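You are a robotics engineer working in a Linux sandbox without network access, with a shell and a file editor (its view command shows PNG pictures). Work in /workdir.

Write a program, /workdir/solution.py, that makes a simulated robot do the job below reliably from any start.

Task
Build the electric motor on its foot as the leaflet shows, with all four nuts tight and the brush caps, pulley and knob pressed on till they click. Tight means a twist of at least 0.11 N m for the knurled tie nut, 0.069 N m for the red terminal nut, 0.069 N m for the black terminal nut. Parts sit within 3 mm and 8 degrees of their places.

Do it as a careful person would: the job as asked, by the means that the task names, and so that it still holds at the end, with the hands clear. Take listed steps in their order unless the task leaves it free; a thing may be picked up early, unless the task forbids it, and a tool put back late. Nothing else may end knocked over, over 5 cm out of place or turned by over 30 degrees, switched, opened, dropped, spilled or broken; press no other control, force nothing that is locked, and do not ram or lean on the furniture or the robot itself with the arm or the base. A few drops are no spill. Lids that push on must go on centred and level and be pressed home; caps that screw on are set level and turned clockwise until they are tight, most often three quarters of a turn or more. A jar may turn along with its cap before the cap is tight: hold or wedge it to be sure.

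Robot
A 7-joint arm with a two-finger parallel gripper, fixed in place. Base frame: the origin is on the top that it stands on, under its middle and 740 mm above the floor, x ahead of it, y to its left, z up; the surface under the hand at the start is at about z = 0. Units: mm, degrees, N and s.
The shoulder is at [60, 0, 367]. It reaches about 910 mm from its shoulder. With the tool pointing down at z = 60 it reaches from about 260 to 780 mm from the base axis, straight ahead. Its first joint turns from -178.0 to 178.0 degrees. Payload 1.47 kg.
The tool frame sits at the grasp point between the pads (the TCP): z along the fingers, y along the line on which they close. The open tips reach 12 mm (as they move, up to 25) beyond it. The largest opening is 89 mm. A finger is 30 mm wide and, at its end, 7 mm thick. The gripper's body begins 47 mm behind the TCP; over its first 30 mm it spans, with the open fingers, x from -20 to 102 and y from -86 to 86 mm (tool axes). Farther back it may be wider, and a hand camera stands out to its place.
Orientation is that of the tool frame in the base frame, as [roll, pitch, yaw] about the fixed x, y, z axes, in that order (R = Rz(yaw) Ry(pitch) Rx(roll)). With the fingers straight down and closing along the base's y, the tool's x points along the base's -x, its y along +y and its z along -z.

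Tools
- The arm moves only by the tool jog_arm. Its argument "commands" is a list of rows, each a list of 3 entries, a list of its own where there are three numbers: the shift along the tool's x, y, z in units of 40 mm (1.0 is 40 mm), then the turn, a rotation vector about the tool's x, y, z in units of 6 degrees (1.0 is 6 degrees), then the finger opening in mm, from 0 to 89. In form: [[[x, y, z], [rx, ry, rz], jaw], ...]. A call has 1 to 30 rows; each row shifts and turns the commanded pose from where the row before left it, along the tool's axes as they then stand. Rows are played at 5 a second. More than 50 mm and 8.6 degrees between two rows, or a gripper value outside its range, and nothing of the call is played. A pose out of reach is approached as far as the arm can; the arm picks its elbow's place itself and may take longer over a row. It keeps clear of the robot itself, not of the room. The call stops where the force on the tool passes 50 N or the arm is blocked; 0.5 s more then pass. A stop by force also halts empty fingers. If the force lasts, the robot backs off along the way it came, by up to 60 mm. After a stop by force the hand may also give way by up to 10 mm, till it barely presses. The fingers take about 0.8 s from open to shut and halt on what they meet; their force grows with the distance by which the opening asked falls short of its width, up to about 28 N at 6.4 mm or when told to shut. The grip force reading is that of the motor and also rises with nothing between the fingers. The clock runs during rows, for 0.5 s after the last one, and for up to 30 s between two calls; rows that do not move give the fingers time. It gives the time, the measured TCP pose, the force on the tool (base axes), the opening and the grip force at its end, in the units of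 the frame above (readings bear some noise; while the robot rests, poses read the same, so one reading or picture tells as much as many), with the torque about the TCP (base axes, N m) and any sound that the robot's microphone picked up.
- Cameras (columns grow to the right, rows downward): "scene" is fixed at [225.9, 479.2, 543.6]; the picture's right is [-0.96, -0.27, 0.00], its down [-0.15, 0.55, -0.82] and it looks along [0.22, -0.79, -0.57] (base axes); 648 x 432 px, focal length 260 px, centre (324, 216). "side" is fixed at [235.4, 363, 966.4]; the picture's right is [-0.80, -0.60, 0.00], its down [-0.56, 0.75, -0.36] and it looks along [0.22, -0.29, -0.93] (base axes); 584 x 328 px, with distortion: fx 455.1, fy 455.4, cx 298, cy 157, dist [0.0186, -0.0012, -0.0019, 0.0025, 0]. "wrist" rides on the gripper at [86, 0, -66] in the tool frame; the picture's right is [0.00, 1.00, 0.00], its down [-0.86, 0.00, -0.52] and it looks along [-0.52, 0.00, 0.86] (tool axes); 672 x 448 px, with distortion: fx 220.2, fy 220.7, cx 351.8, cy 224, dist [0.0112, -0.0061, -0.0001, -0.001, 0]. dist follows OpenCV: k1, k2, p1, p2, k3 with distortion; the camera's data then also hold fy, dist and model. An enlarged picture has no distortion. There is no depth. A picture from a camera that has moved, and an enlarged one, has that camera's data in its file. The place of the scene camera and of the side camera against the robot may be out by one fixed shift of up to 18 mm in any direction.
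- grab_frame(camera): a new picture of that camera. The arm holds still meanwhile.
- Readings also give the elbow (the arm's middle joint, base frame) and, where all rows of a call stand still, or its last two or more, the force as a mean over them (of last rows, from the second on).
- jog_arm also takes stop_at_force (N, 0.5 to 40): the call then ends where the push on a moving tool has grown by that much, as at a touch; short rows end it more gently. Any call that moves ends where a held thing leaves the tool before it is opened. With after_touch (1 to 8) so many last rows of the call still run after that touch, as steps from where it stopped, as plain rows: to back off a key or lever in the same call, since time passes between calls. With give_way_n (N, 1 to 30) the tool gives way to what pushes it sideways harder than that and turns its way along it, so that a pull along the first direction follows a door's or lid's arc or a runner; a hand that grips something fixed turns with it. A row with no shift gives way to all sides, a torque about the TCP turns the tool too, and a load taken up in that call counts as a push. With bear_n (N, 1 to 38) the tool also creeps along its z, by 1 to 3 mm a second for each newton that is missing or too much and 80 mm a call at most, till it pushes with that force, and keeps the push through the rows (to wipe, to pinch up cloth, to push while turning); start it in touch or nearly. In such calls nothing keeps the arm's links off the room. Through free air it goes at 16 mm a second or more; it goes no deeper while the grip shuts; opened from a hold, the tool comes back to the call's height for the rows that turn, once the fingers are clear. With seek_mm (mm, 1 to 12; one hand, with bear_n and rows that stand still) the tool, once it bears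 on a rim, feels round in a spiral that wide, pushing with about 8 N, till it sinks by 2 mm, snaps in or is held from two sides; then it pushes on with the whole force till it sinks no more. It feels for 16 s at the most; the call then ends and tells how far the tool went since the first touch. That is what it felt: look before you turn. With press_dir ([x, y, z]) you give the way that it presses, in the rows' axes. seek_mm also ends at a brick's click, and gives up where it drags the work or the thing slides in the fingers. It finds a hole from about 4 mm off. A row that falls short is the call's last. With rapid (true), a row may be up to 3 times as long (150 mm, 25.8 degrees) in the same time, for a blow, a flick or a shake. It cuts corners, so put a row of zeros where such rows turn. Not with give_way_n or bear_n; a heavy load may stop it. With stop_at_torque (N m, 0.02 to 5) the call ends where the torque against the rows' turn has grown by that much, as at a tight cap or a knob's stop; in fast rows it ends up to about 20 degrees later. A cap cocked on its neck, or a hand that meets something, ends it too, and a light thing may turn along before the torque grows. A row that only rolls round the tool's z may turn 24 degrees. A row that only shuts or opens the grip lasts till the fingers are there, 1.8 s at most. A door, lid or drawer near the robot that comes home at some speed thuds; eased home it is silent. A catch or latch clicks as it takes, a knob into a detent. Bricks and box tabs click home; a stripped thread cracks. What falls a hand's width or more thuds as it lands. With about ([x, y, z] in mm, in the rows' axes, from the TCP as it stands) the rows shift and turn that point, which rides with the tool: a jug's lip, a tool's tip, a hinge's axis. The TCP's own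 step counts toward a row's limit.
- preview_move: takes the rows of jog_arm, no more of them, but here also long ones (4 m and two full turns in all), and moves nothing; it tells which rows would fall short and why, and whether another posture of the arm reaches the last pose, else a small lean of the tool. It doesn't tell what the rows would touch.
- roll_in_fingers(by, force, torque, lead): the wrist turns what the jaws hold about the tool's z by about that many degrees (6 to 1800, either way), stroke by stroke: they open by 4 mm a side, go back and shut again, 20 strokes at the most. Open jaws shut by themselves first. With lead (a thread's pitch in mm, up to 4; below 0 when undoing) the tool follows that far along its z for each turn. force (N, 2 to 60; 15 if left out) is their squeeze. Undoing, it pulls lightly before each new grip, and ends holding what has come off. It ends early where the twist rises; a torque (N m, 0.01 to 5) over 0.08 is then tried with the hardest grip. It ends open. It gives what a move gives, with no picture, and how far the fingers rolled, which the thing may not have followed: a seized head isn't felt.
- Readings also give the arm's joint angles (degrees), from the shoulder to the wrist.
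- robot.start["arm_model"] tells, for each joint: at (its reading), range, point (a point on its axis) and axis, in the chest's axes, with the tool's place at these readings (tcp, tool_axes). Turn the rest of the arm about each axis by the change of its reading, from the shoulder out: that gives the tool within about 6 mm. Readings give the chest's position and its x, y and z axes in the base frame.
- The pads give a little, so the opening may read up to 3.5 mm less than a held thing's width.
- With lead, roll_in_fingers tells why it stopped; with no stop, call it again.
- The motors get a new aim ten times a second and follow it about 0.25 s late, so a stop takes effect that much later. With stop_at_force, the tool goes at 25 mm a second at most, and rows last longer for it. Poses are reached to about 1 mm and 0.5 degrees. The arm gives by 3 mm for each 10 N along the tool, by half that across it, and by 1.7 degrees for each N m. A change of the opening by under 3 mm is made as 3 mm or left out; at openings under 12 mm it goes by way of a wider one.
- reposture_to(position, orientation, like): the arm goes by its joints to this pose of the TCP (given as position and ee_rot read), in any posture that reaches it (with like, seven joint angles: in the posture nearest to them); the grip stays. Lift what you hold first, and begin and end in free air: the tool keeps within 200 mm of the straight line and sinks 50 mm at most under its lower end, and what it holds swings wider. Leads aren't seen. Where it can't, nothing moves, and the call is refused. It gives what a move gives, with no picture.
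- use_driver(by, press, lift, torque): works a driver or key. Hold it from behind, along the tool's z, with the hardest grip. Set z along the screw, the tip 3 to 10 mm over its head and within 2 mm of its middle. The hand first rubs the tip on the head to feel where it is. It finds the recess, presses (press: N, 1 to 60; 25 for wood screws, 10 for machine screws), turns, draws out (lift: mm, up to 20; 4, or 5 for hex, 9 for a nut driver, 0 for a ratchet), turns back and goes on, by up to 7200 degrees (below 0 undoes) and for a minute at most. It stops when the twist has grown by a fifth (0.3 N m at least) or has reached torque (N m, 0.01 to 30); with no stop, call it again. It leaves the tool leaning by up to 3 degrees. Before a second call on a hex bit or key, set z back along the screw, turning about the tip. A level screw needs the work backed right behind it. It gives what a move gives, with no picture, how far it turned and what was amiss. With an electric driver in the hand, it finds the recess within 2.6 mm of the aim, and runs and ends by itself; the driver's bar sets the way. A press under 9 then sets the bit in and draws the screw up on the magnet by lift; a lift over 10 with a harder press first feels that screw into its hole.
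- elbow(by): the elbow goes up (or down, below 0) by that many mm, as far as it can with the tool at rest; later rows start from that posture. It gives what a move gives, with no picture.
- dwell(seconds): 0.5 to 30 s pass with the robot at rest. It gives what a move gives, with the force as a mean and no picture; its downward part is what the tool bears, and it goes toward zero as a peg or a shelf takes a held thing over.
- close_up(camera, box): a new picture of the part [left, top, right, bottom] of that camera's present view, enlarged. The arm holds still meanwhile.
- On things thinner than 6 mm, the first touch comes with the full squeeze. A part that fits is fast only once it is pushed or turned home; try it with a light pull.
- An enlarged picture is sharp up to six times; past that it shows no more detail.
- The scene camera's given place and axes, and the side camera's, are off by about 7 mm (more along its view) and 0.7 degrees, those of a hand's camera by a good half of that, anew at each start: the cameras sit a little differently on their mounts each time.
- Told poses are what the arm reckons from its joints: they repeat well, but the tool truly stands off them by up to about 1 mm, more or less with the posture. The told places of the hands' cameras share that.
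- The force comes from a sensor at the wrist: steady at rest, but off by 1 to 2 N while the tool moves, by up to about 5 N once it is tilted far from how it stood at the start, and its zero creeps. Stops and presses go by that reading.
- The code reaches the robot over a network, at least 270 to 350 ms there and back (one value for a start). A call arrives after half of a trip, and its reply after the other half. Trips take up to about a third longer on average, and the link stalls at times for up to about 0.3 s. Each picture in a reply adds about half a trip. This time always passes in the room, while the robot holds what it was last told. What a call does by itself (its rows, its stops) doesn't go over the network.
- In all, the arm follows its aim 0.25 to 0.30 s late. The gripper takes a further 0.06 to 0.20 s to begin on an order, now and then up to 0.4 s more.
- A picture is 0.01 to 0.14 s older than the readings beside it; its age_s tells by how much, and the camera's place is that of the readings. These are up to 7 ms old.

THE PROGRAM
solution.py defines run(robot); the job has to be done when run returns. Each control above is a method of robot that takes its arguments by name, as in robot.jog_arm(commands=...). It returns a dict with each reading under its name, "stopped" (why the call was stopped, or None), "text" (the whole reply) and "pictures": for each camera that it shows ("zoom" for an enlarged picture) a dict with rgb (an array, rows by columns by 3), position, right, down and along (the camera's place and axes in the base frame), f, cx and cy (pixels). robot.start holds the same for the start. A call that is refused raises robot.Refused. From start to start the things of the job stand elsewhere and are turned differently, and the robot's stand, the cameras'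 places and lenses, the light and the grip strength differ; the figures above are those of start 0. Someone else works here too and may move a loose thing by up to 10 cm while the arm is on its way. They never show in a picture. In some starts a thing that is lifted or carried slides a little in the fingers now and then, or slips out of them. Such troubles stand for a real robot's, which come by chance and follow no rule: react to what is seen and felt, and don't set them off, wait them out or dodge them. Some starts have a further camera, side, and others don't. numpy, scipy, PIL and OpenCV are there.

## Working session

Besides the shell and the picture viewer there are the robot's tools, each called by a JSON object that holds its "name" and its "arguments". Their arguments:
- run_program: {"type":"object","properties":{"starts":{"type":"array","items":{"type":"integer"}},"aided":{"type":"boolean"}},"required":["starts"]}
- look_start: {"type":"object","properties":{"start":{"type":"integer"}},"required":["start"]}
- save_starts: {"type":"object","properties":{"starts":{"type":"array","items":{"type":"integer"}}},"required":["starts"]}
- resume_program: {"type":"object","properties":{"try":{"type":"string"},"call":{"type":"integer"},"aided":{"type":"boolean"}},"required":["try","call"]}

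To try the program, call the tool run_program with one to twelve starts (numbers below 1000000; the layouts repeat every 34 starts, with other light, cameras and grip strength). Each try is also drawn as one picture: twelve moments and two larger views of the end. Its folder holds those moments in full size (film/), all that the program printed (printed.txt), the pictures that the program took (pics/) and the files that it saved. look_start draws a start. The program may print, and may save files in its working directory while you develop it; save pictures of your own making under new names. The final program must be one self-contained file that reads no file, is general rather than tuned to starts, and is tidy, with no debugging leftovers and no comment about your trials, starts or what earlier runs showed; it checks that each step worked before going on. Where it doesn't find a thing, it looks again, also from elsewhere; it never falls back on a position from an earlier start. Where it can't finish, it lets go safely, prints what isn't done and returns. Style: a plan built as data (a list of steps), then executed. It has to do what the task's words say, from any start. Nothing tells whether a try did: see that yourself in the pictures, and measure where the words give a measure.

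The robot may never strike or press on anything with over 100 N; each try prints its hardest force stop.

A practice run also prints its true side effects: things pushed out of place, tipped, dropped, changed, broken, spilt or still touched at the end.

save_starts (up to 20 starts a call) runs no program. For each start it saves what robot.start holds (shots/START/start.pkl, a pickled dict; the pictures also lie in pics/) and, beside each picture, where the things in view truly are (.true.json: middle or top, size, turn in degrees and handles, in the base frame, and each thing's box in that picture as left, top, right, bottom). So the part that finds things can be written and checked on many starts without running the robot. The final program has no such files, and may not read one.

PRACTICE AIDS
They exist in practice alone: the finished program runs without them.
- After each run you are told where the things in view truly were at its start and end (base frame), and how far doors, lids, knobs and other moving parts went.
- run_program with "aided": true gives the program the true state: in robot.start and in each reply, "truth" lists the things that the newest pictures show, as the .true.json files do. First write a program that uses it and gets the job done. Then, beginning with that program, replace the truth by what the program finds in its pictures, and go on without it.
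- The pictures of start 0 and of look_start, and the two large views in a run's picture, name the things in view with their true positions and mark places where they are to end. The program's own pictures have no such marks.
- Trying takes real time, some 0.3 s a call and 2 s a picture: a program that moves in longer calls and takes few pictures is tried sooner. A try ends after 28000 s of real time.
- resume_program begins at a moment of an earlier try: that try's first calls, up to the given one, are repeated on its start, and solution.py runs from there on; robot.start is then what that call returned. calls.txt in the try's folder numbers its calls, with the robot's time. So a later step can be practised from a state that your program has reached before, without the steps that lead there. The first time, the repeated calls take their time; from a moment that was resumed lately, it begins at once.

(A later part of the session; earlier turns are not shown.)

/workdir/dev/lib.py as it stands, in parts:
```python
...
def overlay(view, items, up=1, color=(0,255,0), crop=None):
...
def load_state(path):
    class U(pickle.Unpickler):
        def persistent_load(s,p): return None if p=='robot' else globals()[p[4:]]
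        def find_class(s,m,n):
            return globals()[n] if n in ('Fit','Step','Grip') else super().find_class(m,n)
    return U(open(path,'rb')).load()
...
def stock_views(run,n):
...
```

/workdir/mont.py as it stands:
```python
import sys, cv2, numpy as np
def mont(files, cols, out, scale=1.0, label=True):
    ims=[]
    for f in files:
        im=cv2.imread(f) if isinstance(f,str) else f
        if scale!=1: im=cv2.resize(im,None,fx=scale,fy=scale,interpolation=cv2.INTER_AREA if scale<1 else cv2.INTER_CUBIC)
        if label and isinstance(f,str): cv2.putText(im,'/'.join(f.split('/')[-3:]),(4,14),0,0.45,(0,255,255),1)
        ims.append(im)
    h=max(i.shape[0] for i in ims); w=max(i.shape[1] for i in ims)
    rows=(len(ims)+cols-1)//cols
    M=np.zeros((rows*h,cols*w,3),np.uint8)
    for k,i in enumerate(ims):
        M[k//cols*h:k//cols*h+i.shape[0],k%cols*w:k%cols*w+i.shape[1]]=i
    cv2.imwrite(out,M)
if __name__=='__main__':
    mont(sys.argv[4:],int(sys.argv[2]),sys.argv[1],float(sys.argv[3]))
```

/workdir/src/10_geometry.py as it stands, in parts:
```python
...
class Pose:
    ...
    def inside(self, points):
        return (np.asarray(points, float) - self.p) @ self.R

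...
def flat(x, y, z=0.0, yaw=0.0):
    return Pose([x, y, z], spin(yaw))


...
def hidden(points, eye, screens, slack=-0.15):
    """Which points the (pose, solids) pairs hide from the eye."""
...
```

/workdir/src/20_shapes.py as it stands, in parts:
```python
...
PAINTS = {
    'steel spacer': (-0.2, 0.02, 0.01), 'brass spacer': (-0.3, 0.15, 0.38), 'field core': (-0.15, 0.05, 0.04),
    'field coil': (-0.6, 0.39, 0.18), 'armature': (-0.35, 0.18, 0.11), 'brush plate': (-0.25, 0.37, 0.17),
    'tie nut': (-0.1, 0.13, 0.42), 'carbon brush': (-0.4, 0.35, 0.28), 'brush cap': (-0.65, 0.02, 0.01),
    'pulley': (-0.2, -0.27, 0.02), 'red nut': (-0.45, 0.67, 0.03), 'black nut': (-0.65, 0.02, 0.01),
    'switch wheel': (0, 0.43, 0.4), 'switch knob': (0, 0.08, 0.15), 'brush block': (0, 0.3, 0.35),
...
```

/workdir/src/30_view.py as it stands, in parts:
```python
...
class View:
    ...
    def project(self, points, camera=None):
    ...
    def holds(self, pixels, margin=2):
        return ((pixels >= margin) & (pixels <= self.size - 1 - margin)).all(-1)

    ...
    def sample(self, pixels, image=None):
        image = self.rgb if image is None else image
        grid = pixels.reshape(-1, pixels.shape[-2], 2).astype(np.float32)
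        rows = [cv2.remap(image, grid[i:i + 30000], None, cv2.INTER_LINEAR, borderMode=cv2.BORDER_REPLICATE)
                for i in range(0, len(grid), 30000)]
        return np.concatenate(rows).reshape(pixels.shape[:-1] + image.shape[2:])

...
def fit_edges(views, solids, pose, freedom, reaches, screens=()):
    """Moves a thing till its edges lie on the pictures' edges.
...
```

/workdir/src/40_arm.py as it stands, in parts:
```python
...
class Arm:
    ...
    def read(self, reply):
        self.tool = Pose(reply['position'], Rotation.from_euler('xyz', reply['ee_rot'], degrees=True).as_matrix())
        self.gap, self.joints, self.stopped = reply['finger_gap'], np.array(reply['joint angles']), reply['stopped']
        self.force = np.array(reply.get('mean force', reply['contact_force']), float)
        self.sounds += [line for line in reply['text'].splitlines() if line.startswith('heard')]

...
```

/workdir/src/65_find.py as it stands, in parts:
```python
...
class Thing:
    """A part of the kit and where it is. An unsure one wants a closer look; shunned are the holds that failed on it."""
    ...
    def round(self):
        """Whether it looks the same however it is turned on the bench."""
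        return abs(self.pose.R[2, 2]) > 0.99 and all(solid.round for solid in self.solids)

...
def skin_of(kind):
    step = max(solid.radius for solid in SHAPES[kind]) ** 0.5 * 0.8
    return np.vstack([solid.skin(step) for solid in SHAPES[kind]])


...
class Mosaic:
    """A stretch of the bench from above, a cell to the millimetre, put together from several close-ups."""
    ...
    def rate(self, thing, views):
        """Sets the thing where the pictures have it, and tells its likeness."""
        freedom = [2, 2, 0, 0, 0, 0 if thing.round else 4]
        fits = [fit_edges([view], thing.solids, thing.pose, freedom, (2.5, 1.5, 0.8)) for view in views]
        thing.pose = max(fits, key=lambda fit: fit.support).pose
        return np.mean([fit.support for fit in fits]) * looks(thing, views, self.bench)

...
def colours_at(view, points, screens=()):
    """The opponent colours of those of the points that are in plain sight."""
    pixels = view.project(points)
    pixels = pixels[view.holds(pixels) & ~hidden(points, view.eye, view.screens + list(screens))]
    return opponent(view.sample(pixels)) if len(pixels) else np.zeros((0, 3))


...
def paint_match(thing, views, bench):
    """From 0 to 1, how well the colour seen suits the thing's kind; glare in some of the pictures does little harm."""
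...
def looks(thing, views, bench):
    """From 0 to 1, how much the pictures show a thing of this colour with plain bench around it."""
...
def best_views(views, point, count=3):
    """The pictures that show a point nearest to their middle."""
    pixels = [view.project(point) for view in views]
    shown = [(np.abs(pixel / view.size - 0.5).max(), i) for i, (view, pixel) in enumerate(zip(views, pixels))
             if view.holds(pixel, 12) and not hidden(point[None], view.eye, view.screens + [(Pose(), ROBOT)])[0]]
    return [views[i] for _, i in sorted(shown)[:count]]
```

{"name": "run_program", "arguments": {"starts": [200,201,202,203,204,205,206,207]}}

```text
start 200: the program ran to its end; ended at 2233 s after 916 calls; force stops 0; side effects: none; picture: runs/052_start200/film.png
truly, at the start (base frame, mm): steel spacer middle [190.0, 440.0, 6.0], turned 80.0 degrees; brass spacer middle [531.0, 81.0, 8.0], turned 69.0 degrees; steel spacer middle [266.0, 213.0, 6.0], turned 129.0 degrees; brass spacer middle [613.0, 226.0, 8.0], turned -48.0 degrees; field core middle [302.0, 318.0, 9.0], turned -4.0 degrees; field coil middle [382.0, 59.0, 22.0], turned -1.0 degrees; motor armature middle [391.0, 437.0, 43.0], turned 1.0 degrees; brush plate middle [713.0, 300.0, 15.0], turned -31.0 degrees; carbon brush middle [284.0, 409.0, 16.0], turned 16.0 degrees; carbon brush middle [321.0, 420.0, 16.0], turned 16.0 degrees; copper switch wheel middle [519.0, 377.0, 6.0], turned 6.0 degrees; knurled tie nut middle [691.0, 441.0, 5.0], turned 171.0 degrees; knurled tie nut middle [484.0, 196.0, 5.0], turned 54.0 degrees; brush cap middle [571.0, 164.0, 8.0], turned -154.0 degrees; brush cap middle [788.0, 393.0, 8.0], turned 150.0 degrees; teal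 motor pulley middle [557.0, 435.0, 7.0], turned 49.0 degrees
truly, at the end (base frame, mm): steel spacer middle [543.0, 297.0, 20.0], turned 41.0 degrees; brass spacer middle [542.0, 296.0, 52.0], turned 89.0 degrees; steel spacer middle [458.0, 297.0, 20.0], turned 119.0 degrees; brass spacer middle [458.0, 297.0, 52.0], turned -28.0 degrees; field core middle [500.0, 310.0, 35.0], turned 0.0 degrees; field coil middle [500.0, 338.0, 36.0], turned 0.0 degrees; motor armature middle [500.0, 297.0, 59.0], turned -19.0 degrees; brush plate middle [500.0, 296.0, 65.0], turned 0.0 degrees; copper switch wheel middle [548.0, 245.0, 23.0], turned -104.0 degrees; knurled tie nut middle [542.0, 297.0, 68.0], turned 153.0 degrees; knurled tie nut middle [458.0, 297.0, 68.0], turned -22.0 degrees; brush cap middle [500.0, 309.0, 74.0], turned -84.0 degrees; brush cap middle [500.0, 283.0, 74.0], turned -159.0 degrees; teal motor pulley middle [500.0, 297.0, 99.0], turned 39.0 degrees; cream switch knob middle [548.0, 245.0, 36.0], turned -16.0 degrees; red terminal nut middle [442.0, 245.0, 25.0], turned 110.0 degrees
The motor is built.

start 201: the program ran to its end; ended at 2439 s after 972 calls; force stops 0; side effects: none; picture: runs/052_start201/film.png
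truly, at the start (base frame, mm): steel spacer middle [421.0, 130.0, 6.0], turned -97.0 degrees; brass spacer middle [332.0, 122.0, 8.0], turned 73.0 degrees; steel spacer middle [369.0, 34.0, 6.0], turned 90.0 degrees; brass spacer middle [649.0, 354.0, 8.0], turned -168.0 degrees; field core middle [632.0, 169.0, 9.0], turned -137.0 degrees; field coil middle [759.0, 355.0, 22.0], turned -21.0 degrees; motor armature middle [449.0, 301.0, 43.0], turned -13.0 degrees; brush plate middle [336.0, -82.0, 15.0], turned -134.0 degrees; copper switch wheel middle [196.0, -37.0, 6.0], turned -154.0 degrees; knurled tie nut middle [479.0, 232.0, 5.0], turned -56.0 degrees; knurled tie nut middle [533.0, 231.0, 5.0], turned -43.0 degrees; brush cap middle [424.0, -50.0, 8.0], turned -2.0 degrees; brush cap middle [288.0, 73.0, 8.0], turned 108.0 degrees; teal motor pulley middle [529.0, -77.0, 7.0], turned -113.0 degrees; cream switch knob middle [539.0, 313.0, 7.0], turned 122.0 degrees; red terminal nut middle [242.0, 84.0, 6.0], turned 114.0 degrees
truly, at the end (base frame, mm): steel spacer middle [523.0, 102.0, 20.0], turned -46.0 degrees; brass spacer middle [523.0, 103.0, 52.0], turned 63.0 degrees; steel spacer middle [464.0, 43.0, 20.0], turned 80.0 degrees; brass spacer middle [463.0, 43.0, 52.0], turned 162.0 degrees; field core middle [502.0, 63.0, 35.0], turned -135.0 degrees; field coil middle [522.0, 44.0, 36.0], turned -135.0 degrees; motor armature middle [493.0, 73.0, 59.0], turned -44.0 degrees; brush plate middle [493.0, 73.0, 65.0], turned -135.0 degrees; copper switch wheel middle [422.0, 76.0, 23.0], turned -144.0 degrees; knurled tie nut middle [523.0, 103.0, 68.0], turned -83.0 degrees; knurled tie nut middle [463.0, 43.0, 68.0], turned -86.0 degrees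; brush cap middle [502.0, 64.0, 75.0], turned -32.0 degrees; brush cap middle [484.0, 82.0, 74.0], turned 50.0 degrees; teal motor pulley middle [493.0, 73.0, 99.0], turned -113.0 degrees; cream switch knob middle [422.0, 76.0, 36.0], turned 92.0 degrees; red terminal nut middle [497.0, 151.0, 25.0], turned 24.0 degrees
The brush cap: it is not where it was.
The motor is built.

start 202: the program ran to its end; ended at 2284 s after 941 calls; force stops 0; side effects: none; picture: runs/052_start202/film.png
truly, at the start (base frame, mm): steel spacer middle [168.0, -397.0, 6.0], turned 5.0 degrees; brass spacer middle [281.0, -207.0, 8.0], turned 132.0 degrees; steel spacer middle [106.0, -398.0, 6.0], turned 18.0 degrees; brass spacer middle [333.0, -424.0, 8.0], turned -157.0 degrees; field core middle [72.0, -296.0, 9.0], turned -5.0 degrees; field coil middle [319.0, -339.0, 22.0], turned -105.0 degrees; motor armature middle [345.0, -70.0, 43.0], turned -61.0 degrees; brush plate middle [266.0, -666.0, 15.0], turned -52.0 degrees; carbon brush middle [374.0, -235.0, 16.0], turned -121.0 degrees; carbon brush middle [354.0, -268.0, 16.0], turned -121.0 degrees; copper switch wheel middle [367.0, -485.0, 6.0], turned -23.0 degrees; knurled tie nut middle [174.0, -546.0, 5.0], turned -44.0 degrees; knurled tie nut middle [254.0, -279.0, 5.0], turned 76.0 degrees; brush cap middle [159.0, -690.0, 8.0], turned 114.0 degrees; brush cap middle [43.0, -695.0, 8.0], turned -132.0 degrees; teal motor pulley middle [85.0, -569.0, 7.0], turned 17.0 degrees
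truly, at the end (base frame, mm): steel spacer middle [247.0, -408.0, 20.0], turned -65.0 degrees; brass spacer middle [247.0, -492.0, 52.0], turned 108.0 degrees; steel spacer middle [248.0, -492.0, 20.0], turned 28.0 degrees; brass spacer middle [247.0, -408.0, 52.0], turned 134.0 degrees; field core middle [260.0, -450.0, 35.0], turned -90.0 degrees; field coil middle [288.0, -449.0, 36.0], turned -90.0 degrees; motor armature middle [247.0, -450.0, 59.0], turned -120.0 degrees; brush plate middle [247.0, -450.0, 65.0], turned -90.0 degrees; copper switch wheel middle [195.0, -498.0, 23.0], turned -83.0 degrees; knurled tie nut middle [247.0, -408.0, 68.0], turned -22.0 degrees; knurled tie nut middle [247.0, -492.0, 68.0], turned 46.0 degrees; brush cap middle [260.0, -450.0, 74.0], turned -176.0 degrees; brush cap middle [234.0, -450.0, 75.0], turned -40.0 degrees; teal motor pulley middle [247.0, -450.0, 99.0], turned 37.0 degrees; cream switch knob middle [195.0, -498.0, 36.0], turned 40.0 degrees; red terminal nut middle [195.0, -392.0, 25.0], turned -90.0 degrees
The brass spacer: it is not where it was.
The motor is built.

start 203: the program ran to its end; ended at 2214 s after 908 calls; force stops 0; side effects: none; picture: runs/052_start203/film.png
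truly, at the start (base frame, mm): steel spacer middle [463.0, 346.0, 6.0], turned 33.0 degrees; brass spacer middle [206.0, -24.0, 8.0], turned -137.0 degrees; steel spacer middle [509.0, 231.0, 6.0], turned 68.0 degrees; brass spacer middle [139.0, 341.0, 8.0], turned -76.0 degrees; field core middle [229.0, 225.0, 9.0], turned 167.0 degrees; field coil middle [49.0, 333.0, 22.0], turned 98.0 degrees; motor armature middle [284.0, 33.0, 43.0], turned -149.0 degrees; brush plate middle [625.0, 269.0, 15.0], turned 0.0 degrees; copper switch wheel middle [379.0, 304.0, 6.0], turned 99.0 degrees; knurled tie nut middle [352.0, 28.0, 5.0], turned 9.0 degrees; knurled tie nut middle [557.0, 329.0, 5.0], turned -53.0 degrees; brush cap middle [586.0, 416.0, 8.0], turned -70.0 degrees; brush cap middle [566.0, 36.0, 8.0], turned 105.0 degrees; teal motor pulley middle [670.0, 124.0, 7.0], turned -167.0 degrees; cream switch knob middle [300.0, 114.0, 7.0], turned -96.0 degrees; red terminal nut middle [501.0, -33.0, 6.0], turned 21.0 degrees
truly, at the end (base frame, mm): steel spacer middle [442.0, 197.0, 20.0], turned 23.0 degrees; brass spacer middle [358.0, 196.0, 52.0], turned -96.0 degrees; steel spacer middle [358.0, 197.0, 20.0], turned 118.0 degrees; brass spacer middle [442.0, 196.0, 52.0], turned -87.0 degrees; field core middle [400.0, 210.0, 35.0], turned 0.0 degrees; field coil middle [400.0, 238.0, 36.0], turned -180.0 degrees; motor armature middle [400.0, 197.0, 59.0], turned -129.0 degrees; brush plate middle [400.0, 196.0, 65.0], turned 0.0 degrees; copper switch wheel middle [448.0, 145.0, 23.0], turned 28.0 degrees; knurled tie nut middle [358.0, 197.0, 68.0], turned 11.0 degrees; knurled tie nut middle [442.0, 197.0, 68.0], turned -70.0 degrees;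 brush cap middle [400.0, 183.0, 74.0], turned 32.0 degrees; brush cap middle [400.0, 209.0, 74.0], turned -176.0 degrees; teal motor pulley middle [400.0, 197.0, 99.0], turned -147.0 degrees; cream switch knob middle [448.0, 145.0, 36.0], turned -36.0 degrees; red terminal nut middle [342.0, 145.0, 25.0], turned 107.0 degrees
The motor is built.

start 204: the program ran to its end; ended at 2913 s after 1425 calls; force stops 0; side effects: none; picture: runs/052_start204/film.png
truly, at the start (base frame, mm): steel spacer middle [511.0, 187.0, 6.0], turned -116.0 degrees; brass spacer middle [315.0, 92.0, 8.0], turned 31.0 degrees; steel spacer middle [393.0, 292.0, 6.0], turned 119.0 degrees; brass spacer middle [784.0, 182.0, 8.0], turned 110.0 degrees; field core middle [627.0, 214.0, 9.0], turned -136.0 degrees; field coil middle [453.0, 221.0, 22.0], turned -155.0 degrees; motor armature middle [602.0, 372.0, 43.0], turned 165.0 degrees; brush plate middle [425.0, -96.0, 15.0], turned -143.0 degrees; copper switch wheel middle [635.0, 82.0, 6.0], turned 75.0 degrees; knurled tie nut middle [515.0, -57.0, 5.0], turned -95.0 degrees; knurled tie nut middle [343.0, -189.0, 5.0], turned -62.0 degrees; brush cap middle [370.0, -12.0, 8.0], turned 119.0 degrees; brush cap middle [151.0, -48.0, 8.0], turned -77.0 degrees; teal motor pulley middle [356.0, 206.0, 7.0], turned 145.0 degrees; cream switch knob middle [388.0, 243.0, 7.0], turned 17.0 degrees; red terminal nut middle [336.0, 53.0, 6.0], turned 26.0 degrees
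truly, at the end (base frame, mm): steel spacer middle [523.0, 102.0, 20.0], turned -147.0 degrees; brass spacer middle [523.0, 103.0, 52.0], turned 21.0 degrees; steel spacer middle [464.0, 43.0, 20.0], turned 79.0 degrees; brass spacer middle [463.0, 43.0, 52.0], turned 100.0 degrees; field core middle [502.0, 64.0, 35.0], turned -135.0 degrees; field coil middle [522.0, 44.0, 36.0], turned 45.0 degrees; motor armature middle [493.0, 73.0, 59.0], turned 134.0 degrees; brush plate middle [493.0, 73.0, 65.0], turned -135.0 degrees; carbon brush middle [683.0, 124.0, 16.0], turned -153.0 degrees; copper switch wheel middle [635.0, 82.0, 6.0], turned 75.0 degrees; knurled tie nut middle [515.0, -57.0, 5.0], turned -95.0 degrees; knurled tie nut middle [523.0, 102.0, 68.0], turned -28.0 degrees; brush cap middle [370.0, -12.0, 8.0], turned 119.0 degrees; brush cap middle [151.0, -48.0, 8.0], turned -77.0 degrees; teal motor pulley middle [356.0, 206.0, 7.0], turned 145.0 degrees; cream switch knob middle [388.0, 243.0, 7.0], turned 17.0 degrees
The tie nut: there is no room to take it.
The tie nut: there is no room to take it.
The tie nut: there is no room to take it.
The tie nut: there is no room to take it.
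The tie nut: there is no room to take it.
The tie nut: there is no room to take it.
The tie nut: there is no room to take it.
The tie nut: there is no room to take it.
The tie nut: there is no room to take it.
The tie nut: there is no room to take it.
The tie nut: there is no room to take it.
The tie nut: there is no room to take it.
The tie nut: there is no room to take it.
Stopped, as the tie nut could not be fitted. Not done: tie nut, carbon brush, carbon brush, brush cap, brush cap, pulley, black nut, red nut, switch wheel, switch knob.

start 205: the program ran to its end; ended at 2293 s after 929 calls; force stops 0; side effects: none; picture: runs/052_start205/film.png
truly, at the start (base frame, mm): steel spacer middle [585.0, -324.0, 6.0], turned -114.0 degrees; brass spacer middle [384.0, -284.0, 8.0], turned 133.0 degrees; steel spacer middle [171.0, -52.0, 6.0], turned -8.0 degrees; brass spacer middle [317.0, -285.0, 8.0], turned 41.0 degrees; field core middle [11.0, -242.0, 9.0], turned -54.0 degrees; field coil middle [232.0, -297.0, 22.0], turned -62.0 degrees; motor armature middle [308.0, -223.0, 43.0], turned -175.0 degrees; brush plate middle [625.0, -123.0, 15.0], turned 2.0 degrees; copper switch wheel middle [460.0, -58.0, 6.0], turned -58.0 degrees; knurled tie nut middle [397.0, -63.0, 5.0], turned 41.0 degrees; knurled tie nut middle [622.0, -288.0, 5.0], turned -18.0 degrees; brush cap middle [709.0, -229.0, 8.0], turned 166.0 degrees; brush cap middle [723.0, -102.0, 8.0], turned 39.0 degrees; teal motor pulley middle [640.0, -6.0, 7.0], turned 95.0 degrees; cream switch knob middle [431.0, -266.0, 7.0], turned 37.0 degrees; red terminal nut middle [641.0, -196.0, 6.0], turned -100.0 degrees
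truly, at the end (base frame, mm): steel spacer middle [408.0, -153.0, 20.0], turned -105.0 degrees; brass spacer middle [408.0, -154.0, 52.0], turned 153.0 degrees; steel spacer middle [492.0, -154.0, 20.0], turned -18.0 degrees; brass spacer middle [492.0, -154.0, 52.0], turned 71.0 degrees; field core middle [450.0, -140.0, 35.0], turned 0.0 degrees; field coil middle [450.0, -112.0, 36.0], turned 180.0 degrees; motor armature middle [450.0, -153.0, 59.0], turned -155.0 degrees; brush plate middle [450.0, -153.0, 65.0], turned 0.0 degrees; copper switch wheel middle [498.0, -205.0, 23.0], turned -158.0 degrees; knurled tie nut middle [408.0, -153.0, 68.0], turned 94.0 degrees; knurled tie nut middle [492.0, -153.0, 68.0], turned -27.0 degrees; brush cap middle [451.0, -141.0, 75.0], turned 97.0 degrees; brush cap middle [450.0, -166.0, 74.0], turned -21.0 degrees; teal motor pulley middle [450.0, -153.0, 99.0], turned 105.0 degrees; cream switch knob middle [498.0, -205.0, 36.0], turned 76.0 degrees; red terminal nut middle [392.0, -205.0, 25.0], turned -167.0 degrees
The carbon brush: the hand has no room at its place.
The carbon brush: the hand has no room at its place.
The motor is built.

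start 206: the program ran to its end; ended at 2214 s after 907 calls; force stops 0; side effects: none; picture: runs/052_start206/film.png
truly, at the start (base frame, mm): steel spacer middle [447.0, -184.0, 6.0], turned 116.0 degrees; brass spacer middle [481.0, -41.0, 8.0], turned 37.0 degrees; steel spacer middle [405.0, 184.0, 6.0], turned -145.0 degrees; brass spacer middle [611.0, -248.0, 8.0], turned -89.0 degrees; field core middle [584.0, 10.0, 9.0], turned 42.0 degrees; field coil middle [390.0, -144.0, 22.0], turned 152.0 degrees; motor armature middle [378.0, 21.0, 43.0], turned -22.0 degrees; brush plate middle [746.0, -277.0, 15.0], turned -31.0 degrees; carbon brush middle [495.0, 117.0, 16.0], turned -47.0 degrees; carbon brush middle [521.0, 89.0, 16.0], turned -47.0 degrees; copper switch wheel middle [633.0, -94.0, 6.0], turned -168.0 degrees; knurled tie nut middle [706.0, -355.0, 5.0], turned 130.0 degrees; knurled tie nut middle [431.0, -397.0, 5.0], turned 66.0 degrees; brush cap middle [705.0, -195.0, 8.0], turned 116.0 degrees; brush cap middle [800.0, -171.0, 8.0], turned 125.0 degrees; teal motor pulley middle [599.0, -423.0, 7.0], turned 77.0 degrees
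truly, at the end (base frame, mm): steel spacer middle [534.0, -114.0, 20.0], turned 126.0 degrees; brass spacer middle [593.0, -174.0, 52.0], turned 47.0 degrees; steel spacer middle [594.0, -173.0, 20.0], turned 175.0 degrees; brass spacer middle [534.0, -114.0, 52.0], turned -79.0 degrees; field core middle [573.0, -134.0, 35.0], turned -45.0 degrees; field coil middle [593.0, -114.0, 36.0], turned 135.0 degrees; motor armature middle [563.0, -143.0, 59.0], turned -42.0 degrees; brush plate middle [563.0, -144.0, 65.0], turned -45.0 degrees; copper switch wheel middle [561.0, -214.0, 23.0], turned 71.0 degrees; knurled tie nut middle [534.0, -114.0, 68.0], turned 124.0 degrees; knurled tie nut middle [593.0, -173.0, 68.0], turned 66.0 degrees; brush cap middle [573.0, -135.0, 75.0], turned 166.0 degrees; brush cap middle [554.0, -153.0, 74.0], turned -174.0 degrees; teal motor pulley middle [563.0, -143.0, 99.0], turned 97.0 degrees; cream switch knob middle [561.0, -214.0, 36.0], turned -126.0 degrees; red terminal nut middle [486.0, -139.0, 25.0], turned -169.0 degrees
The motor is built.

start 207: the program ran to its end; ended at 2299 s after 926 calls; force stops 0; side effects: none; picture: runs/052_start207/film.png
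truly, at the start (base frame, mm): steel spacer middle [234.0, 556.0, 6.0], turned 174.0 degrees; brass spacer middle [456.0, 718.0, 8.0], turned -60.0 degrees; steel spacer middle [173.0, 392.0, 6.0], turned -1.0 degrees; brass spacer middle [408.0, 629.0, 8.0], turned 174.0 degrees; field core middle [90.0, 592.0, 9.0], turned -177.0 degrees; field coil middle [69.0, 431.0, 22.0], turned -177.0 degrees; motor armature middle [391.0, 423.0, 43.0], turned -105.0 degrees; brush plate middle [358.0, 212.0, 15.0], turned -87.0 degrees; copper switch wheel middle [378.0, 341.0, 6.0], turned -105.0 degrees; knurled tie nut middle [266.0, 256.0, 5.0], turned -166.0 degrees; knurled tie nut middle [255.0, 304.0, 5.0], turned -179.0 degrees; brush cap middle [359.0, 127.0, 8.0], turned -98.0 degrees; brush cap middle [406.0, 481.0, 8.0], turned -115.0 degrees; teal motor pulley middle [275.0, 548.0, 7.0], turned 8.0 degrees; cream switch knob middle [191.0, 471.0, 7.0], turned 125.0 degrees; red terminal nut middle [424.0, 285.0, 6.0], turned -81.0 degrees
truly, at the end (base frame, mm): steel spacer middle [297.0, 358.0, 20.0], turned -116.0 degrees; brass spacer middle [297.0, 358.0, 52.0], turned -60.0 degrees; steel spacer middle [297.0, 442.0, 20.0], turned -11.0 degrees; brass spacer middle [297.0, 442.0, 52.0], turned 174.0 degrees; field core middle [310.0, 400.0, 35.0], turned -90.0 degrees; field coil middle [338.0, 400.0, 36.0], turned 90.0 degrees; motor armature middle [297.0, 400.0, 59.0], turned -95.0 degrees; brush plate middle [297.0, 400.0, 65.0], turned -90.0 degrees; copper switch wheel middle [245.0, 352.0, 23.0], turned -85.0 degrees; knurled tie nut middle [297.0, 358.0, 68.0], turned -176.0 degrees; knurled tie nut middle [297.0, 442.0, 68.0], turned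 134.0 degrees; brush cap middle [284.0, 400.0, 74.0], turned -108.0 degrees; brush cap middle [310.0, 400.0, 75.0], turned 155.0 degrees; teal motor pulley middle [297.0, 400.0, 99.0], turned 12.0 degrees; cream switch knob middle [245.0, 352.0, 36.0], turned 165.0 degrees; red terminal nut middle [245.0, 458.0, 25.0], turned 0.0 degrees
The pulley: it is not where it was.
The motor is built.
```

```bash
cd /workdir; grep -E "stock" runs/052_start204/trace.txt | head -3 | cut -c1-250; awk '/STEP 9 /,0' runs/052_start204/trace.txt | cut -c1-200 | head -24; ls runs/052_start204 | tr '\n' ' '
```

```text
#94 t128 stock missing ['switch wheel'] low [('brush block', [-189.0, 104.0, 0.0], 0), ('spare block', [-310.0, 40.0, 0.0], 0), ('tie nut', [291.0, 84.0, 10.0], 0)]
#291 t559 stock missing ['switch wheel'] low [('brush block', [-189.0, 104.0, 0.0], 0), ('spare block', [-310.0, 40.0, 0.0], 0), ('tie nut', [209.0, 75.0, 10.0], 90), ('tie nut', [127.0, 87.0, 10.0], 90)]
#319 t618 stock missing ['switch wheel'] low [('brush block', [-189.0, 104.0, 0.0], 0), ('spare block', [-310.0, 40.0, 0.0], 0), ('tie nut', [209.0, 75.0, 10.0], 90), ('tie nut', [124.0, 69.0, 10.0], 90)]
#551 t1200 STEP 9 tie nut sounds 
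#563 t1222   EXAMINE tie nut False o056 views 3 clarity 0.16 at [409.24 -53.04   9.52] lean 90.0 was [409.24 -53.04   9.52] 90.0 paint 0.35
#579 t1252 stock missing ['switch wheel'] low [('brush block', [-189.0, 104.0, 0.0], 0), ('spare block', [-310.0, 40.0, 0.0], 0), ('tie nut', [343.0, -68.0, 10.0], 90)]
#591 t1278   EXAMINE tie nut False o059 views 3 clarity 0.19 at [343.06 -67.97   9.52] lean 90.0 was [343.06 -67.97   9.52] 90.0 paint 0.27
#671 t1393 stock missing ['switch wheel'] low [('brush block', [-189.0, 104.0, 0.0], 0), ('spare block', [-310.0, 40.0, 0.0], 0), ('tie nut', [-325.0, 64.0, 23.0], 90)]
#683 t1443   EXAMINE tie nut False o062 views 3 clarity 0.12 at [-325.07   63.79   22.52] lean 90.0 was [-325.07   63.79   22.52] 90.0 paint 0.47
#699 t1473 stock missing [] low [('brush block', [-189.0, 104.0, 0.0], 0), ('spare block', [-310.0, 40.0, 0.0], 0), ('tie nut', [-297.0, 38.0, 23.0], 90)]
#711 t1499   EXAMINE tie nut False o065 views 3 clarity 0.15 at [-296.57   37.93   22.52] lean 90.0 was [-296.57   37.93   22.52] 90.0 paint 0.6
#727 t1528 stock missing [] low [('brush block', [-189.0, 104.0, 0.0], 0), ('spare block', [-310.0, 40.0, 0.0], 0), ('switch wheel', [-107.0, 94.0, 0.0], 0), ('tie nut', [-219.0, 99.0, 22.0], 90)]
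#739 t1553   EXAMINE tie nut False o068 views 3 clarity 0.12 at [-219.1    99.31   21.52] lean 90.0 was [-219.1    99.31   21.52] 90.0 paint 0.19
#815 t1660 stock missing [] low [('brush block', [-189.0, 104.0, 0.0], 0), ('spare block', [-310.0, 40.0, 0.0], 0), ('switch wheel', [-107.0, 94.0, 0.0], 0)]
#827 t1685   EXAMINE tie nut True o071 views 3 clarity 0.79 at [ 76.24 107.32   0.  ] lean 0.0 was [ 76.41 107.16   0.  ] 0.0 paint 0.5
#827 t1685   grip none tie nut [ 76. 107.   0.]
#827 t1685 TROUBLE there is no room to take it in choose_slide slide_out set_part [ 76. 107.  65.] 39.7 None
#845 t1718 stock missing ['switch wheel'] low [('brush block', [-189.0, 104.0, 0.0], 0), ('spare block', [-310.0, 40.0, 0.0], 0), ('tie nut', [172.0, 76.0, 10.0], 90)]
#857 t1752   EXAMINE tie nut False o074 views 3 clarity 0.16 at [172.13  75.75   9.52] lean 90.0 was [172.13  75.75   9.52] 90.0 paint 0.36
#873 t1783 stock missing ['switch wheel'] low [('brush block', [-189.0, 104.0, 0.0], 0), ('spare block', [-310.0, 40.0, 0.0], 0), ('tie nut', [362.0, -49.0, 0.0], 0)]
#885 t1816   EXAMINE tie nut False o077 views 3 clarity 0.12 at [361.98 -48.68   0.  ] lean 0.0 was [361.98 -48.68   0.  ] 0.0 paint 0.64
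#965 t1931 stock missing ['switch wheel'] low [('brush block', [-189.0, 104.0, 0.0], 0), ('spare block', [-310.0, 40.0, 0.0], 0), ('tie nut', [407.0, -49.0, 10.0], 90)]
#977 t1971   EXAMINE tie nut False o080 views 3 clarity 0.16 at [406.55 -49.34   9.52] lean 90.0 was [406.55 -49.34   9.52] 90.0 paint 0.37
#993 t2000 stock missing ['switch wheel'] low [('brush block', [-189.0, 104.0, 0.0], 0), ('spare block', [-310.0, 40.0, 0.0], 0), ('tie nut', [209.0, 56.0, 10.0], 90)]
#1005 t2027   EXAMINE tie nut False o083 views 3 clarity 0.0 at [208.99  56.08   9.52] lean 90.0 was [208.99  56.08   9.52] 90.0 paint 0.3
#1021 t2058 stock missing ['switch wheel'] low [('brush block', [-189.0, 104.0, 0.0], 0), ('spare block', [-310.0, 40.0, 0.0], 0), ('tie nut', [402.0, -43.0, 10.0], 90)]
#1033 t2093   EXAMINE tie nut False o086 views 3 clarity 0.14 at [401.98 -42.94   9.52] lean 90.0 was [401.98 -42.94   9.52] 90.0 paint 0.47
calls.txt calls_full.txt examine_036.pkl examine_039.pkl examine_042.pkl examine_045.pkl examine_048.pkl examine_056.pkl examine_059.pkl examine_062.pkl examine_065.pkl examine_068.pkl examine_071.pkl examine_074.pkl examine_077.pkl examine_080.pkl examine_083.pkl examine_086.pkl examine_089.pkl examine_092.pkl examine_095.pkl examine_098.pkl examine_101.pkl examine_104.pkl examine_107.pkl examine_110.pkl examine_113.pkl examine_116.pkl examine_119.pkl film film.png o pics printed.txt solution.py state_0.pkl state_1.pkl state_2.pkl state_3.pkl state_4.pkl state_5.pkl state_6.pkl state_7.pkl state_8.pkl state_9.pkl stock_1.pkl stock_10.pkl stock_11.pkl stock_12.pkl stock_13.pkl stock_14.pkl stock_15.pkl stock_16.pkl stock_17.pkl stock_18.pkl stock_19.pkl stock_2.pkl stock_20.pkl stock_21.pkl stock_22.pkl stock_23.pkl stock_24.pkl stock_25.pkl stock_26.pkl stock_3.pkl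 stock_4.pkl stock_5.pkl stock_6.pkl stock_7.pkl stock_8.pkl stock_9.pkl trace.txt 
```

```bash
cd /workdir && grep -B7 -A14 "TROUBLE" runs/052_start205/trace.txt | cut -c1-200 | head -60; cat dev/g7.py | head -40; sed -n '/def load_state/,/^def [a-z]*(/p' dev/lib.py | head -40
```

```text
#475 t1187   gauge carry carbon brush o046 rise 0.0 clarity 0.66 
#477 t1195    play {'stop_at_force': 4} part [-0.47 12.02 60.6 ] F [-0.5  0.   0.2] gap 6.0 None 
#480 t1198   gauge check carbon brush o047 rise 1.5 clarity 0.6 
#480 t1198 STEP 11 carbon brush sounds 
#480 t1198   grip carbon brush at [-249.   32.    4.] tilt 0 lean 10 world 10 twist 3 margin 12 touch 8.25
#484 t1207   fit pick o048 sup 0.78 n 61 d [ 0.58 -0.75  0.  ] [0. 0. 0.]
#490 t1216   fit pick o049 sup 0.82 n 38 d [-0.43  0.83  0.  ] [0. 0. 0.]
#491 t1218 TROUBLE the hand has no room at its place in insert set_part carry_out [-245.   29.   56.] 6.0 None
#494 t1226 TROUBLE the hand has no room at its place in insert set_part carry_out [-216.    3.  181.] 6.0 None
#501 t1237   gauge carry carbon brush o050 rise 0.5 clarity 0.79 
#503 t1243    play {'stop_at_force': 3} part [ -60.02 -179.58    0.38] F [0.2 0.6 0.5] gap 6.0 stopped in row 8: the force  
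#518 t1266   EXAMINE carbon brush True o053 views 3 clarity 0.74 at [ -60.14 -180.29    0.  ] lean 0.0 was [ -60. -180.    0.] 0.0 paint 0.87
#518 t1266   grip carbon brush at [ -60. -180.    0.] tilt 0 lean 0 world 0 twist 0 margin 12 touch 10.0
#522 t1275   fit pick o054 sup 0.71 n 80 d [-0.22  0.63  0.  ] [0. 0. 0.]
#526 t1282   fit pick o055 sup 0.69 n 39 d [0.03 0.44 0.  ] [0. 0. 0.]
#531 t1290   gauge carry carbon brush o056 rise 0.5 clarity 0.76 
#533 t1297    play {'stop_at_force': 4} part [  0.16 -12.9   60.8 ] F [-0.3  1.1  0. ] gap 6.0 None 
#536 t1301   gauge check carbon brush o057 rise -0.5 clarity 0.64 
#536 t1301 STEP 12 brush cap sounds 
#536 t1301   grip brush cap at [259. -76.   0.] tilt 0 lean 0 world 0 twist -1 margin 12 touch 12.0
#540 t1309   fit pick o058 sup 0.87 n 99 d [-0.25  0.02  0.  ] [0. 0. 0.]
#544 t1315   fit pick o059 sup 0.96 n 84 d [0.17 0.33 0.  ] [0. 0. 0.]
#549 t1324   gauge carry brush cap o060 rise 1.0 clarity 0.88 
exec(open('/workdir/dev/lib.py').read())
import time
half=int(sys.argv[1]); rng=np.random.default_rng(half+int(sys.argv[2])*2)
runs={}
for p in sorted(glob.glob('runs/0[3-4]*/state_18.pkl')):
    r=p.split('/')[1]
    if os.path.exists(f'runs/{r}/state_0.pkl'): runs[int(r.split('start')[1])%34]=r
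print(len(runs),flush=True)
for lay,run in sorted(runs.items())[half::2]:
    out=[]
    for i,step in enumerate(PLAN):
        if step.part in ('armature','carbon brush','brush plate'): continue
        try: f=load_state(f'runs/{run}/state_{i}.pkl')['f']
        except Exception as e: out.append('?'); continue
        b=f.bench; L=f.linkage; b.taken=getattr(b,'taken',[])
        ts=[t for t in b.loose if t.kind==step.part]
        if not ts: continue
        old=min(ts,key=lambda t:np.linalg.norm(t.pose.p-b.foot.p)); b.loose.remove(old); room=b.room()
        for _ in range(50):
            th=Thing(step.part,old.pose.shifted(spin(rng.uniform(0,360))[:,0]*rng.uniform(45,100)))
            if room.around(th.pose(skin_of(th.kind)),-1)>=3: break
        else: continue
        t=time.time(); m=choose_move(L,room,th,f.goals(step))
        if m: out.append('%d%s'%(round(180-m[0].lean),'P' if m[1] else '')); continue
        try: choose_slide(L,room,th,f.goals(step)); out.append('S')
        except Trouble: out.append('[NONE %s %d base %s foot %s]'%(step.part,i,th.pose.p[:2].round(),b.foot.inside(th.pose.p)[:2].round()))
    print(run,*out,flush=True)
def load_state(path):
    class U(pickle.Unpickler):
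        def persistent_load(s,p): return None if p=='robot' else globals()[p[4:]]
        def find_class(s,m,n):
            return globals()[n] if n in ('Fit','Step','Grip') else super().find_class(m,n)
    return U(open(path,'rb')).load()
Thing.grip=None
def wrist_view(f,path,gap):
    v=View(load_pic(path),f.bench.eye.mount); tool=v.told*f.bench.eye.seat.inverse(); v.screens=[(tool,hand_solids(gap))]; return v,tool
def stock_views(run,n):
    d=load_state(f'/workdir/runs/{run}/stock_{n}.pkl'); P=[]
    for f in sorted(glob.glob(f'/workdir/runs/{run}/pics/*zoom.png'),key=lambda f:int(f.split('/')[-1].split('_')[0])):
        j=json.load(open(f[:-4]+'.json')); P.append((f,j.get('camera',j) if isinstance(j.get('camera'),dict) else j))
    V=[]
    for p,c,s in d['views']:
        f=min(P,key=lambda e:np.abs(np.subtract(e[1]['position'],p)).sum()+np.abs(np.subtract([e[1]['cx']-.5,e[1]['cy']-.5],c)).sum())[0]
        V.append(View(load_pic(f),d['mount'],s)); V[-1].file=f
    return d,V
```

```bash
cd /workdir && cat > dev/k1.py <<'P'
exec(open('/workdir/dev/lib.py').read())
run=sys.argv[1]
d,V=stock_views(run,1); foot=d['foot']; print('colour',d['colour'])
ims=[]
for kind,xy in (('tie nut',(76.3,107.3)),('switch wheel',(-107,94))):
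    th=Thing(kind,foot*flat(*xy))
    vs=best_views(V,th.middle)
    M=Mosaic(foot,V,d['colour'])
    print(kind,len(vs),'looks',looks(th,vs,d['colour']),'paint',paint_match(th,vs,d['colour']),'rate',M.rate(Thing(kind,th.pose),vs))
    for v in vs:
        c=colours_at(v,th.pose(skin_of(kind)),[th.body]); print('  ',v.file.split('/')[-1],(np.median(c,0)-d['colour']).round(2),PAINTS[kind], fit_edges([v],th.solids,th.pose,[2,2,0,0,0,0],(2.5,1.5,.8)).support)
        ims.append(overlay(v,[],2,crop=(th.middle,150)))
cv2.imwrite('v/k1.png',np.vstack([np.hstack((ims[:3]+[0*ims[0]]*3)[:3]),np.hstack((ims[3:]+[0*ims[0]]*3)[:3])]))
f=load_state(f'runs/{run}/state_0.pkl')['f']; b=f.bench
g=np.clip(b.ground/275*255,0,255).astype(np.uint8).T[::-1]
cv2.imwrite('v/k2.png',np.dstack([g,g,np.maximum(g,np.uint8(b.range.T[::-1])*90)]))
print([(t.kind,foot.inside(t.pose.p).round().tolist()) for t in b.loose])
P
python3 dev/k1.py 052_start204
```

```text
colour [5.36 0.   0.06]
tie nut 3 looks 0.3346603688841717 paint 0.3346603688841717 rate 0.26019740357017396
   082_zoom.png [-0.01  0.05  0.18] (-0.1, 0.13, 0.42) 0.6967741847038269
   072_zoom.png [-0.15  0.06  0.21] (-0.1, 0.13, 0.42) 0.7354838848114014
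   087_zoom.png [0.09 0.02 0.09] (-0.1, 0.13, 0.42) 0.9078013896942139
switch wheel 3 looks 0.3431244427160183 paint 0.3431244427160183 rate 0.19904419845442373
   047_zoom.png [-0.11  0.21  0.31] (0, 0.43, 0.4) 0.6182432174682617
   077_zoom.png [0.01 0.12 0.28] (0, 0.43, 0.4) 0.6182610392570496
   072_zoom.png [0.07 0.09 0.2 ] (0, 0.43, 0.4) 0.642307698726654
[('brush cap', [146.0, -27.0, 0.0]), ('brush plate', [167.0, 71.0, 9.0]), ('field core', [-195.0, -18.0, 0.0]), ('field coil', [-77.0, -133.0, 0.0]), ('armature', [-289.0, -135.0, 0.0]), ('black nut', [173.0, -81.0, 0.0]), ('steel spacer', [-84.0, -225.0, 0.0]), ('steel spacer', [-94.0, -68.0, 0.0]), ('red nut', [125.0, -97.0, 0.0]), ('brass spacer', [112.0, -139.0, 0.0]), ('brass spacer', [-283.0, 128.0, 0.0]), ('pulley', [3.0, -191.0, 0.0]), ('switch knob', [-46.0, -194.0, 0.0]), ('brush cap', [327.0, -157.0, 0.0]), ('tie nut', [291.0, 79.0, 0.0]), ('brush block', [-189.0, 104.0, 0.0]), ('spare block', [-310.0, 40.0, 0.0]), ('tie nut', [291.0, 84.0, 10.0]), ('carbon brush', [-171.0, 98.0, 4.0]), ('carbon brush', [-207.0, 110.0, 4.0])]
```

View /workdir/v/k1.png

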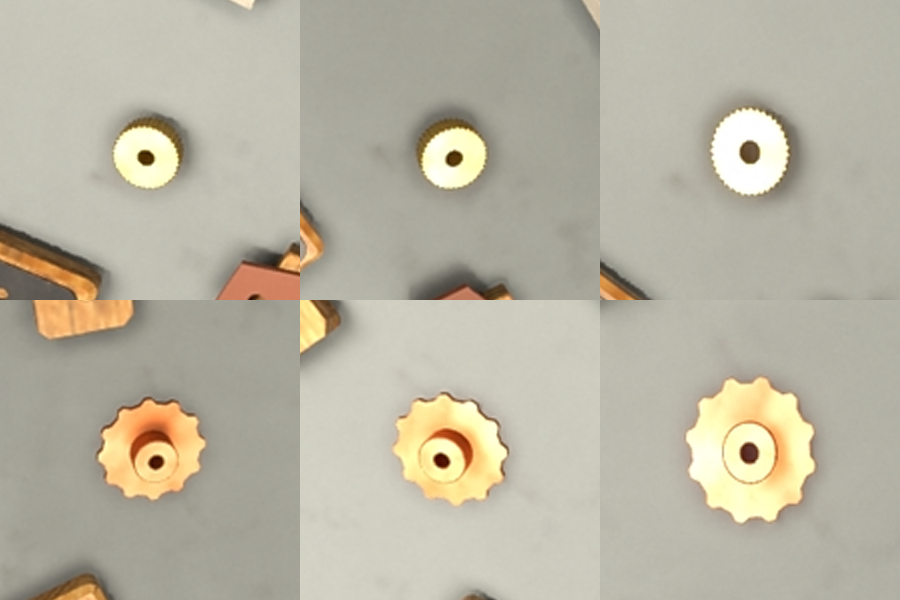

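View /workdir/v/k2.png

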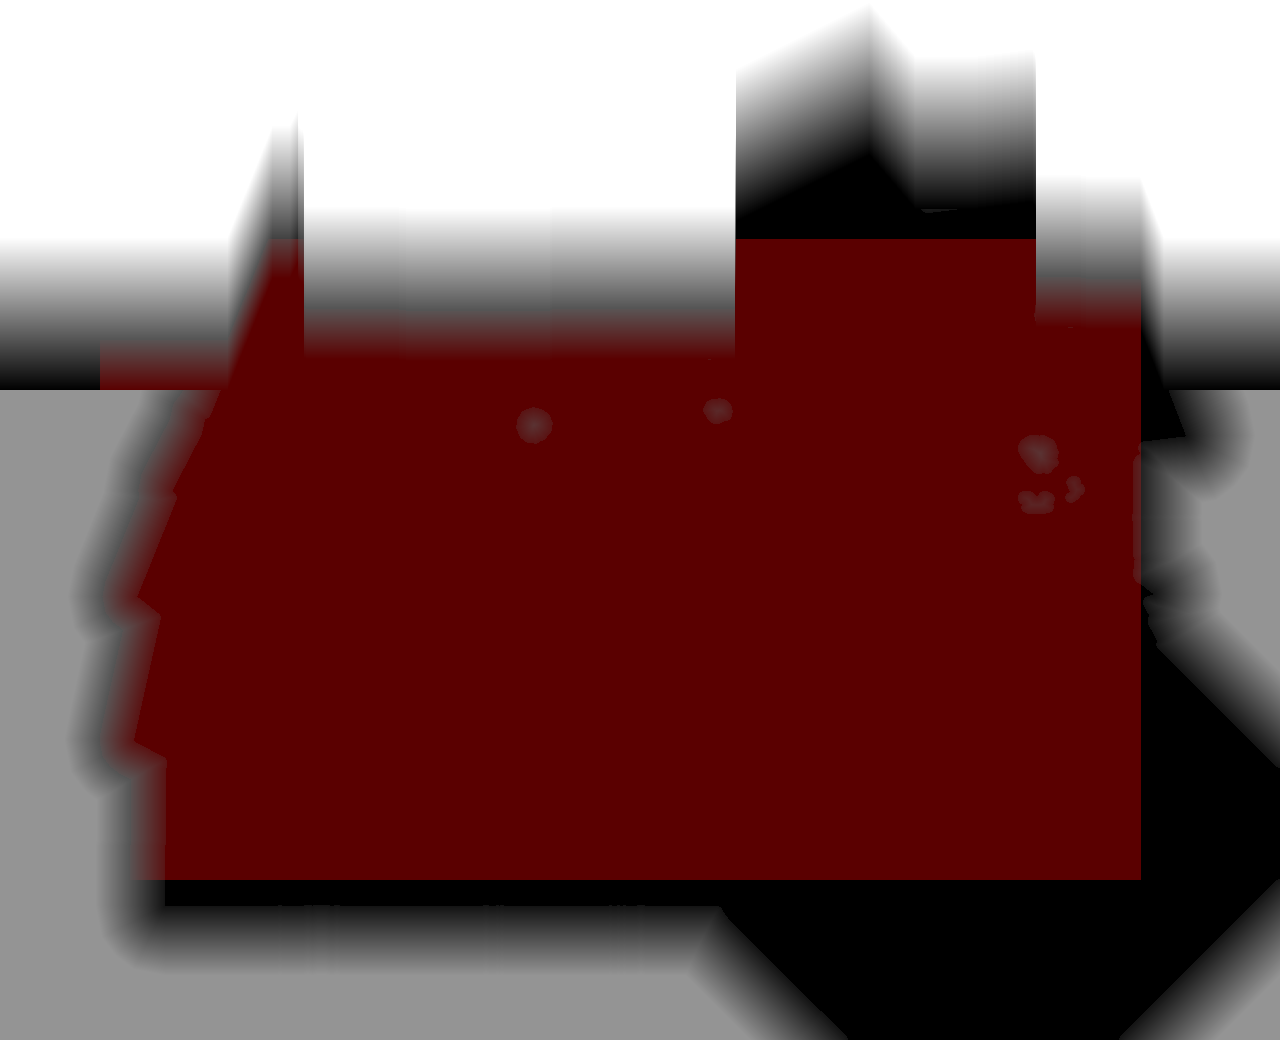

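```bash
cd /workdir && cp -r src src_bak7 && ls runs/*/stock_1.pkl | wc -l && ls runs/*/stock_1.pkl | cut -d/ -f2 | tr '\n' ' ' && cat > dev/k2.py <<'P'
# collects raw colour samples of the things found in first surveys
exec(open('/workdir/dev/lib.py').read())
out=[]; seen=set()
for p in sorted(glob.glob('runs/*/stock_1.pkl'))[::-1]:
    run=p.split('/')[1]; st=run.split('start')[1]
    if st in seen or not os.path.exists(f'runs/{run}/state_0.pkl'): continue
    try: d,V=stock_views(run,1)
    except Exception as e: print(run,'ERR',e); continue
    seen.add(st); foot=d['foot']
    things=[t for t in d['loose'] if t.pose(skin_of(t.kind))[:,2].min()<9.5 and t.kind!='carbon brush']
    if st=='204': things+=[Thing('tie nut',foot*flat(76.3,107.3)),Thing('switch wheel',foot*flat(-107,94))]
    for t in things:
        t=Thing(t.kind,t.pose); S=[]; sup=[]
        for v in best_views(V,t.middle):
            pts=t.pose(skin_of(t.kind)); px=v.project(pts); px=px[v.holds(px)&~hidden(pts,v.eye,v.screens+[t.body])]
            if len(px)>5: S.append(v.sample(px))
            sup.append(fit_edges([v],t.solids,t.pose,[2,2,0,0,0,0],(2.5,1.5,.8)).support)
        out.append(dict(run=run,kind=t.kind,bench=d['colour'],S=S,sup=np.mean(sup) if sup else 0,at=foot.inside(t.pose.p)))
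pickle.dump(out,open('v/paint.pkl','wb')); print(len(seen),len(out))
P
time python3 dev/k2.py
```

```text
100
025_start34 025_start37 025_start38 025_start43 026_start34 026_start37 026_start38 026_start43 026_start44 026_start45 026_start46 026_start47 028_start34 028_start43 028_start46 028_start48 028_start50 029_start45 029_start49 029_start51 030_start51 031_start68 031_start69 031_start70 031_start71 031_start72 031_start73 031_start74 031_start75 032_start103 032_start76 032_start77 032_start78 032_start79 032_start80 032_start81 032_start82 033_start83 033_start84 033_start85 033_start86 033_start87 033_start88 033_start89 033_start90 034_start122 034_start91 034_start92 034_start93 034_start94 034_start95 034_start96 034_start97 035_start96 037_start96 038_start97 039_start100 039_start101 039_start114 039_start130 039_start131 039_start156 039_start98 039_start99 040_start138 040_start141 040_start144 040_start147 040_start150 040_start153 040_start160 040_start163 046_start178 046_start179 046_start180 046_start181 046_start182 046_start183 047_start183 048_start179 049_start130 049_start156 049_start182 049_start183 051_start192 051_start193 051_start194 051_start195 051_start196 051_start197 051_start198 051_start199 052_start200 052_start201 052_start202 052_start203 052_start204 052_start205 052_start206 052_start207 82 1558
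real	1m10.528s
user	1m5.345s
sys	0m0.802s
```

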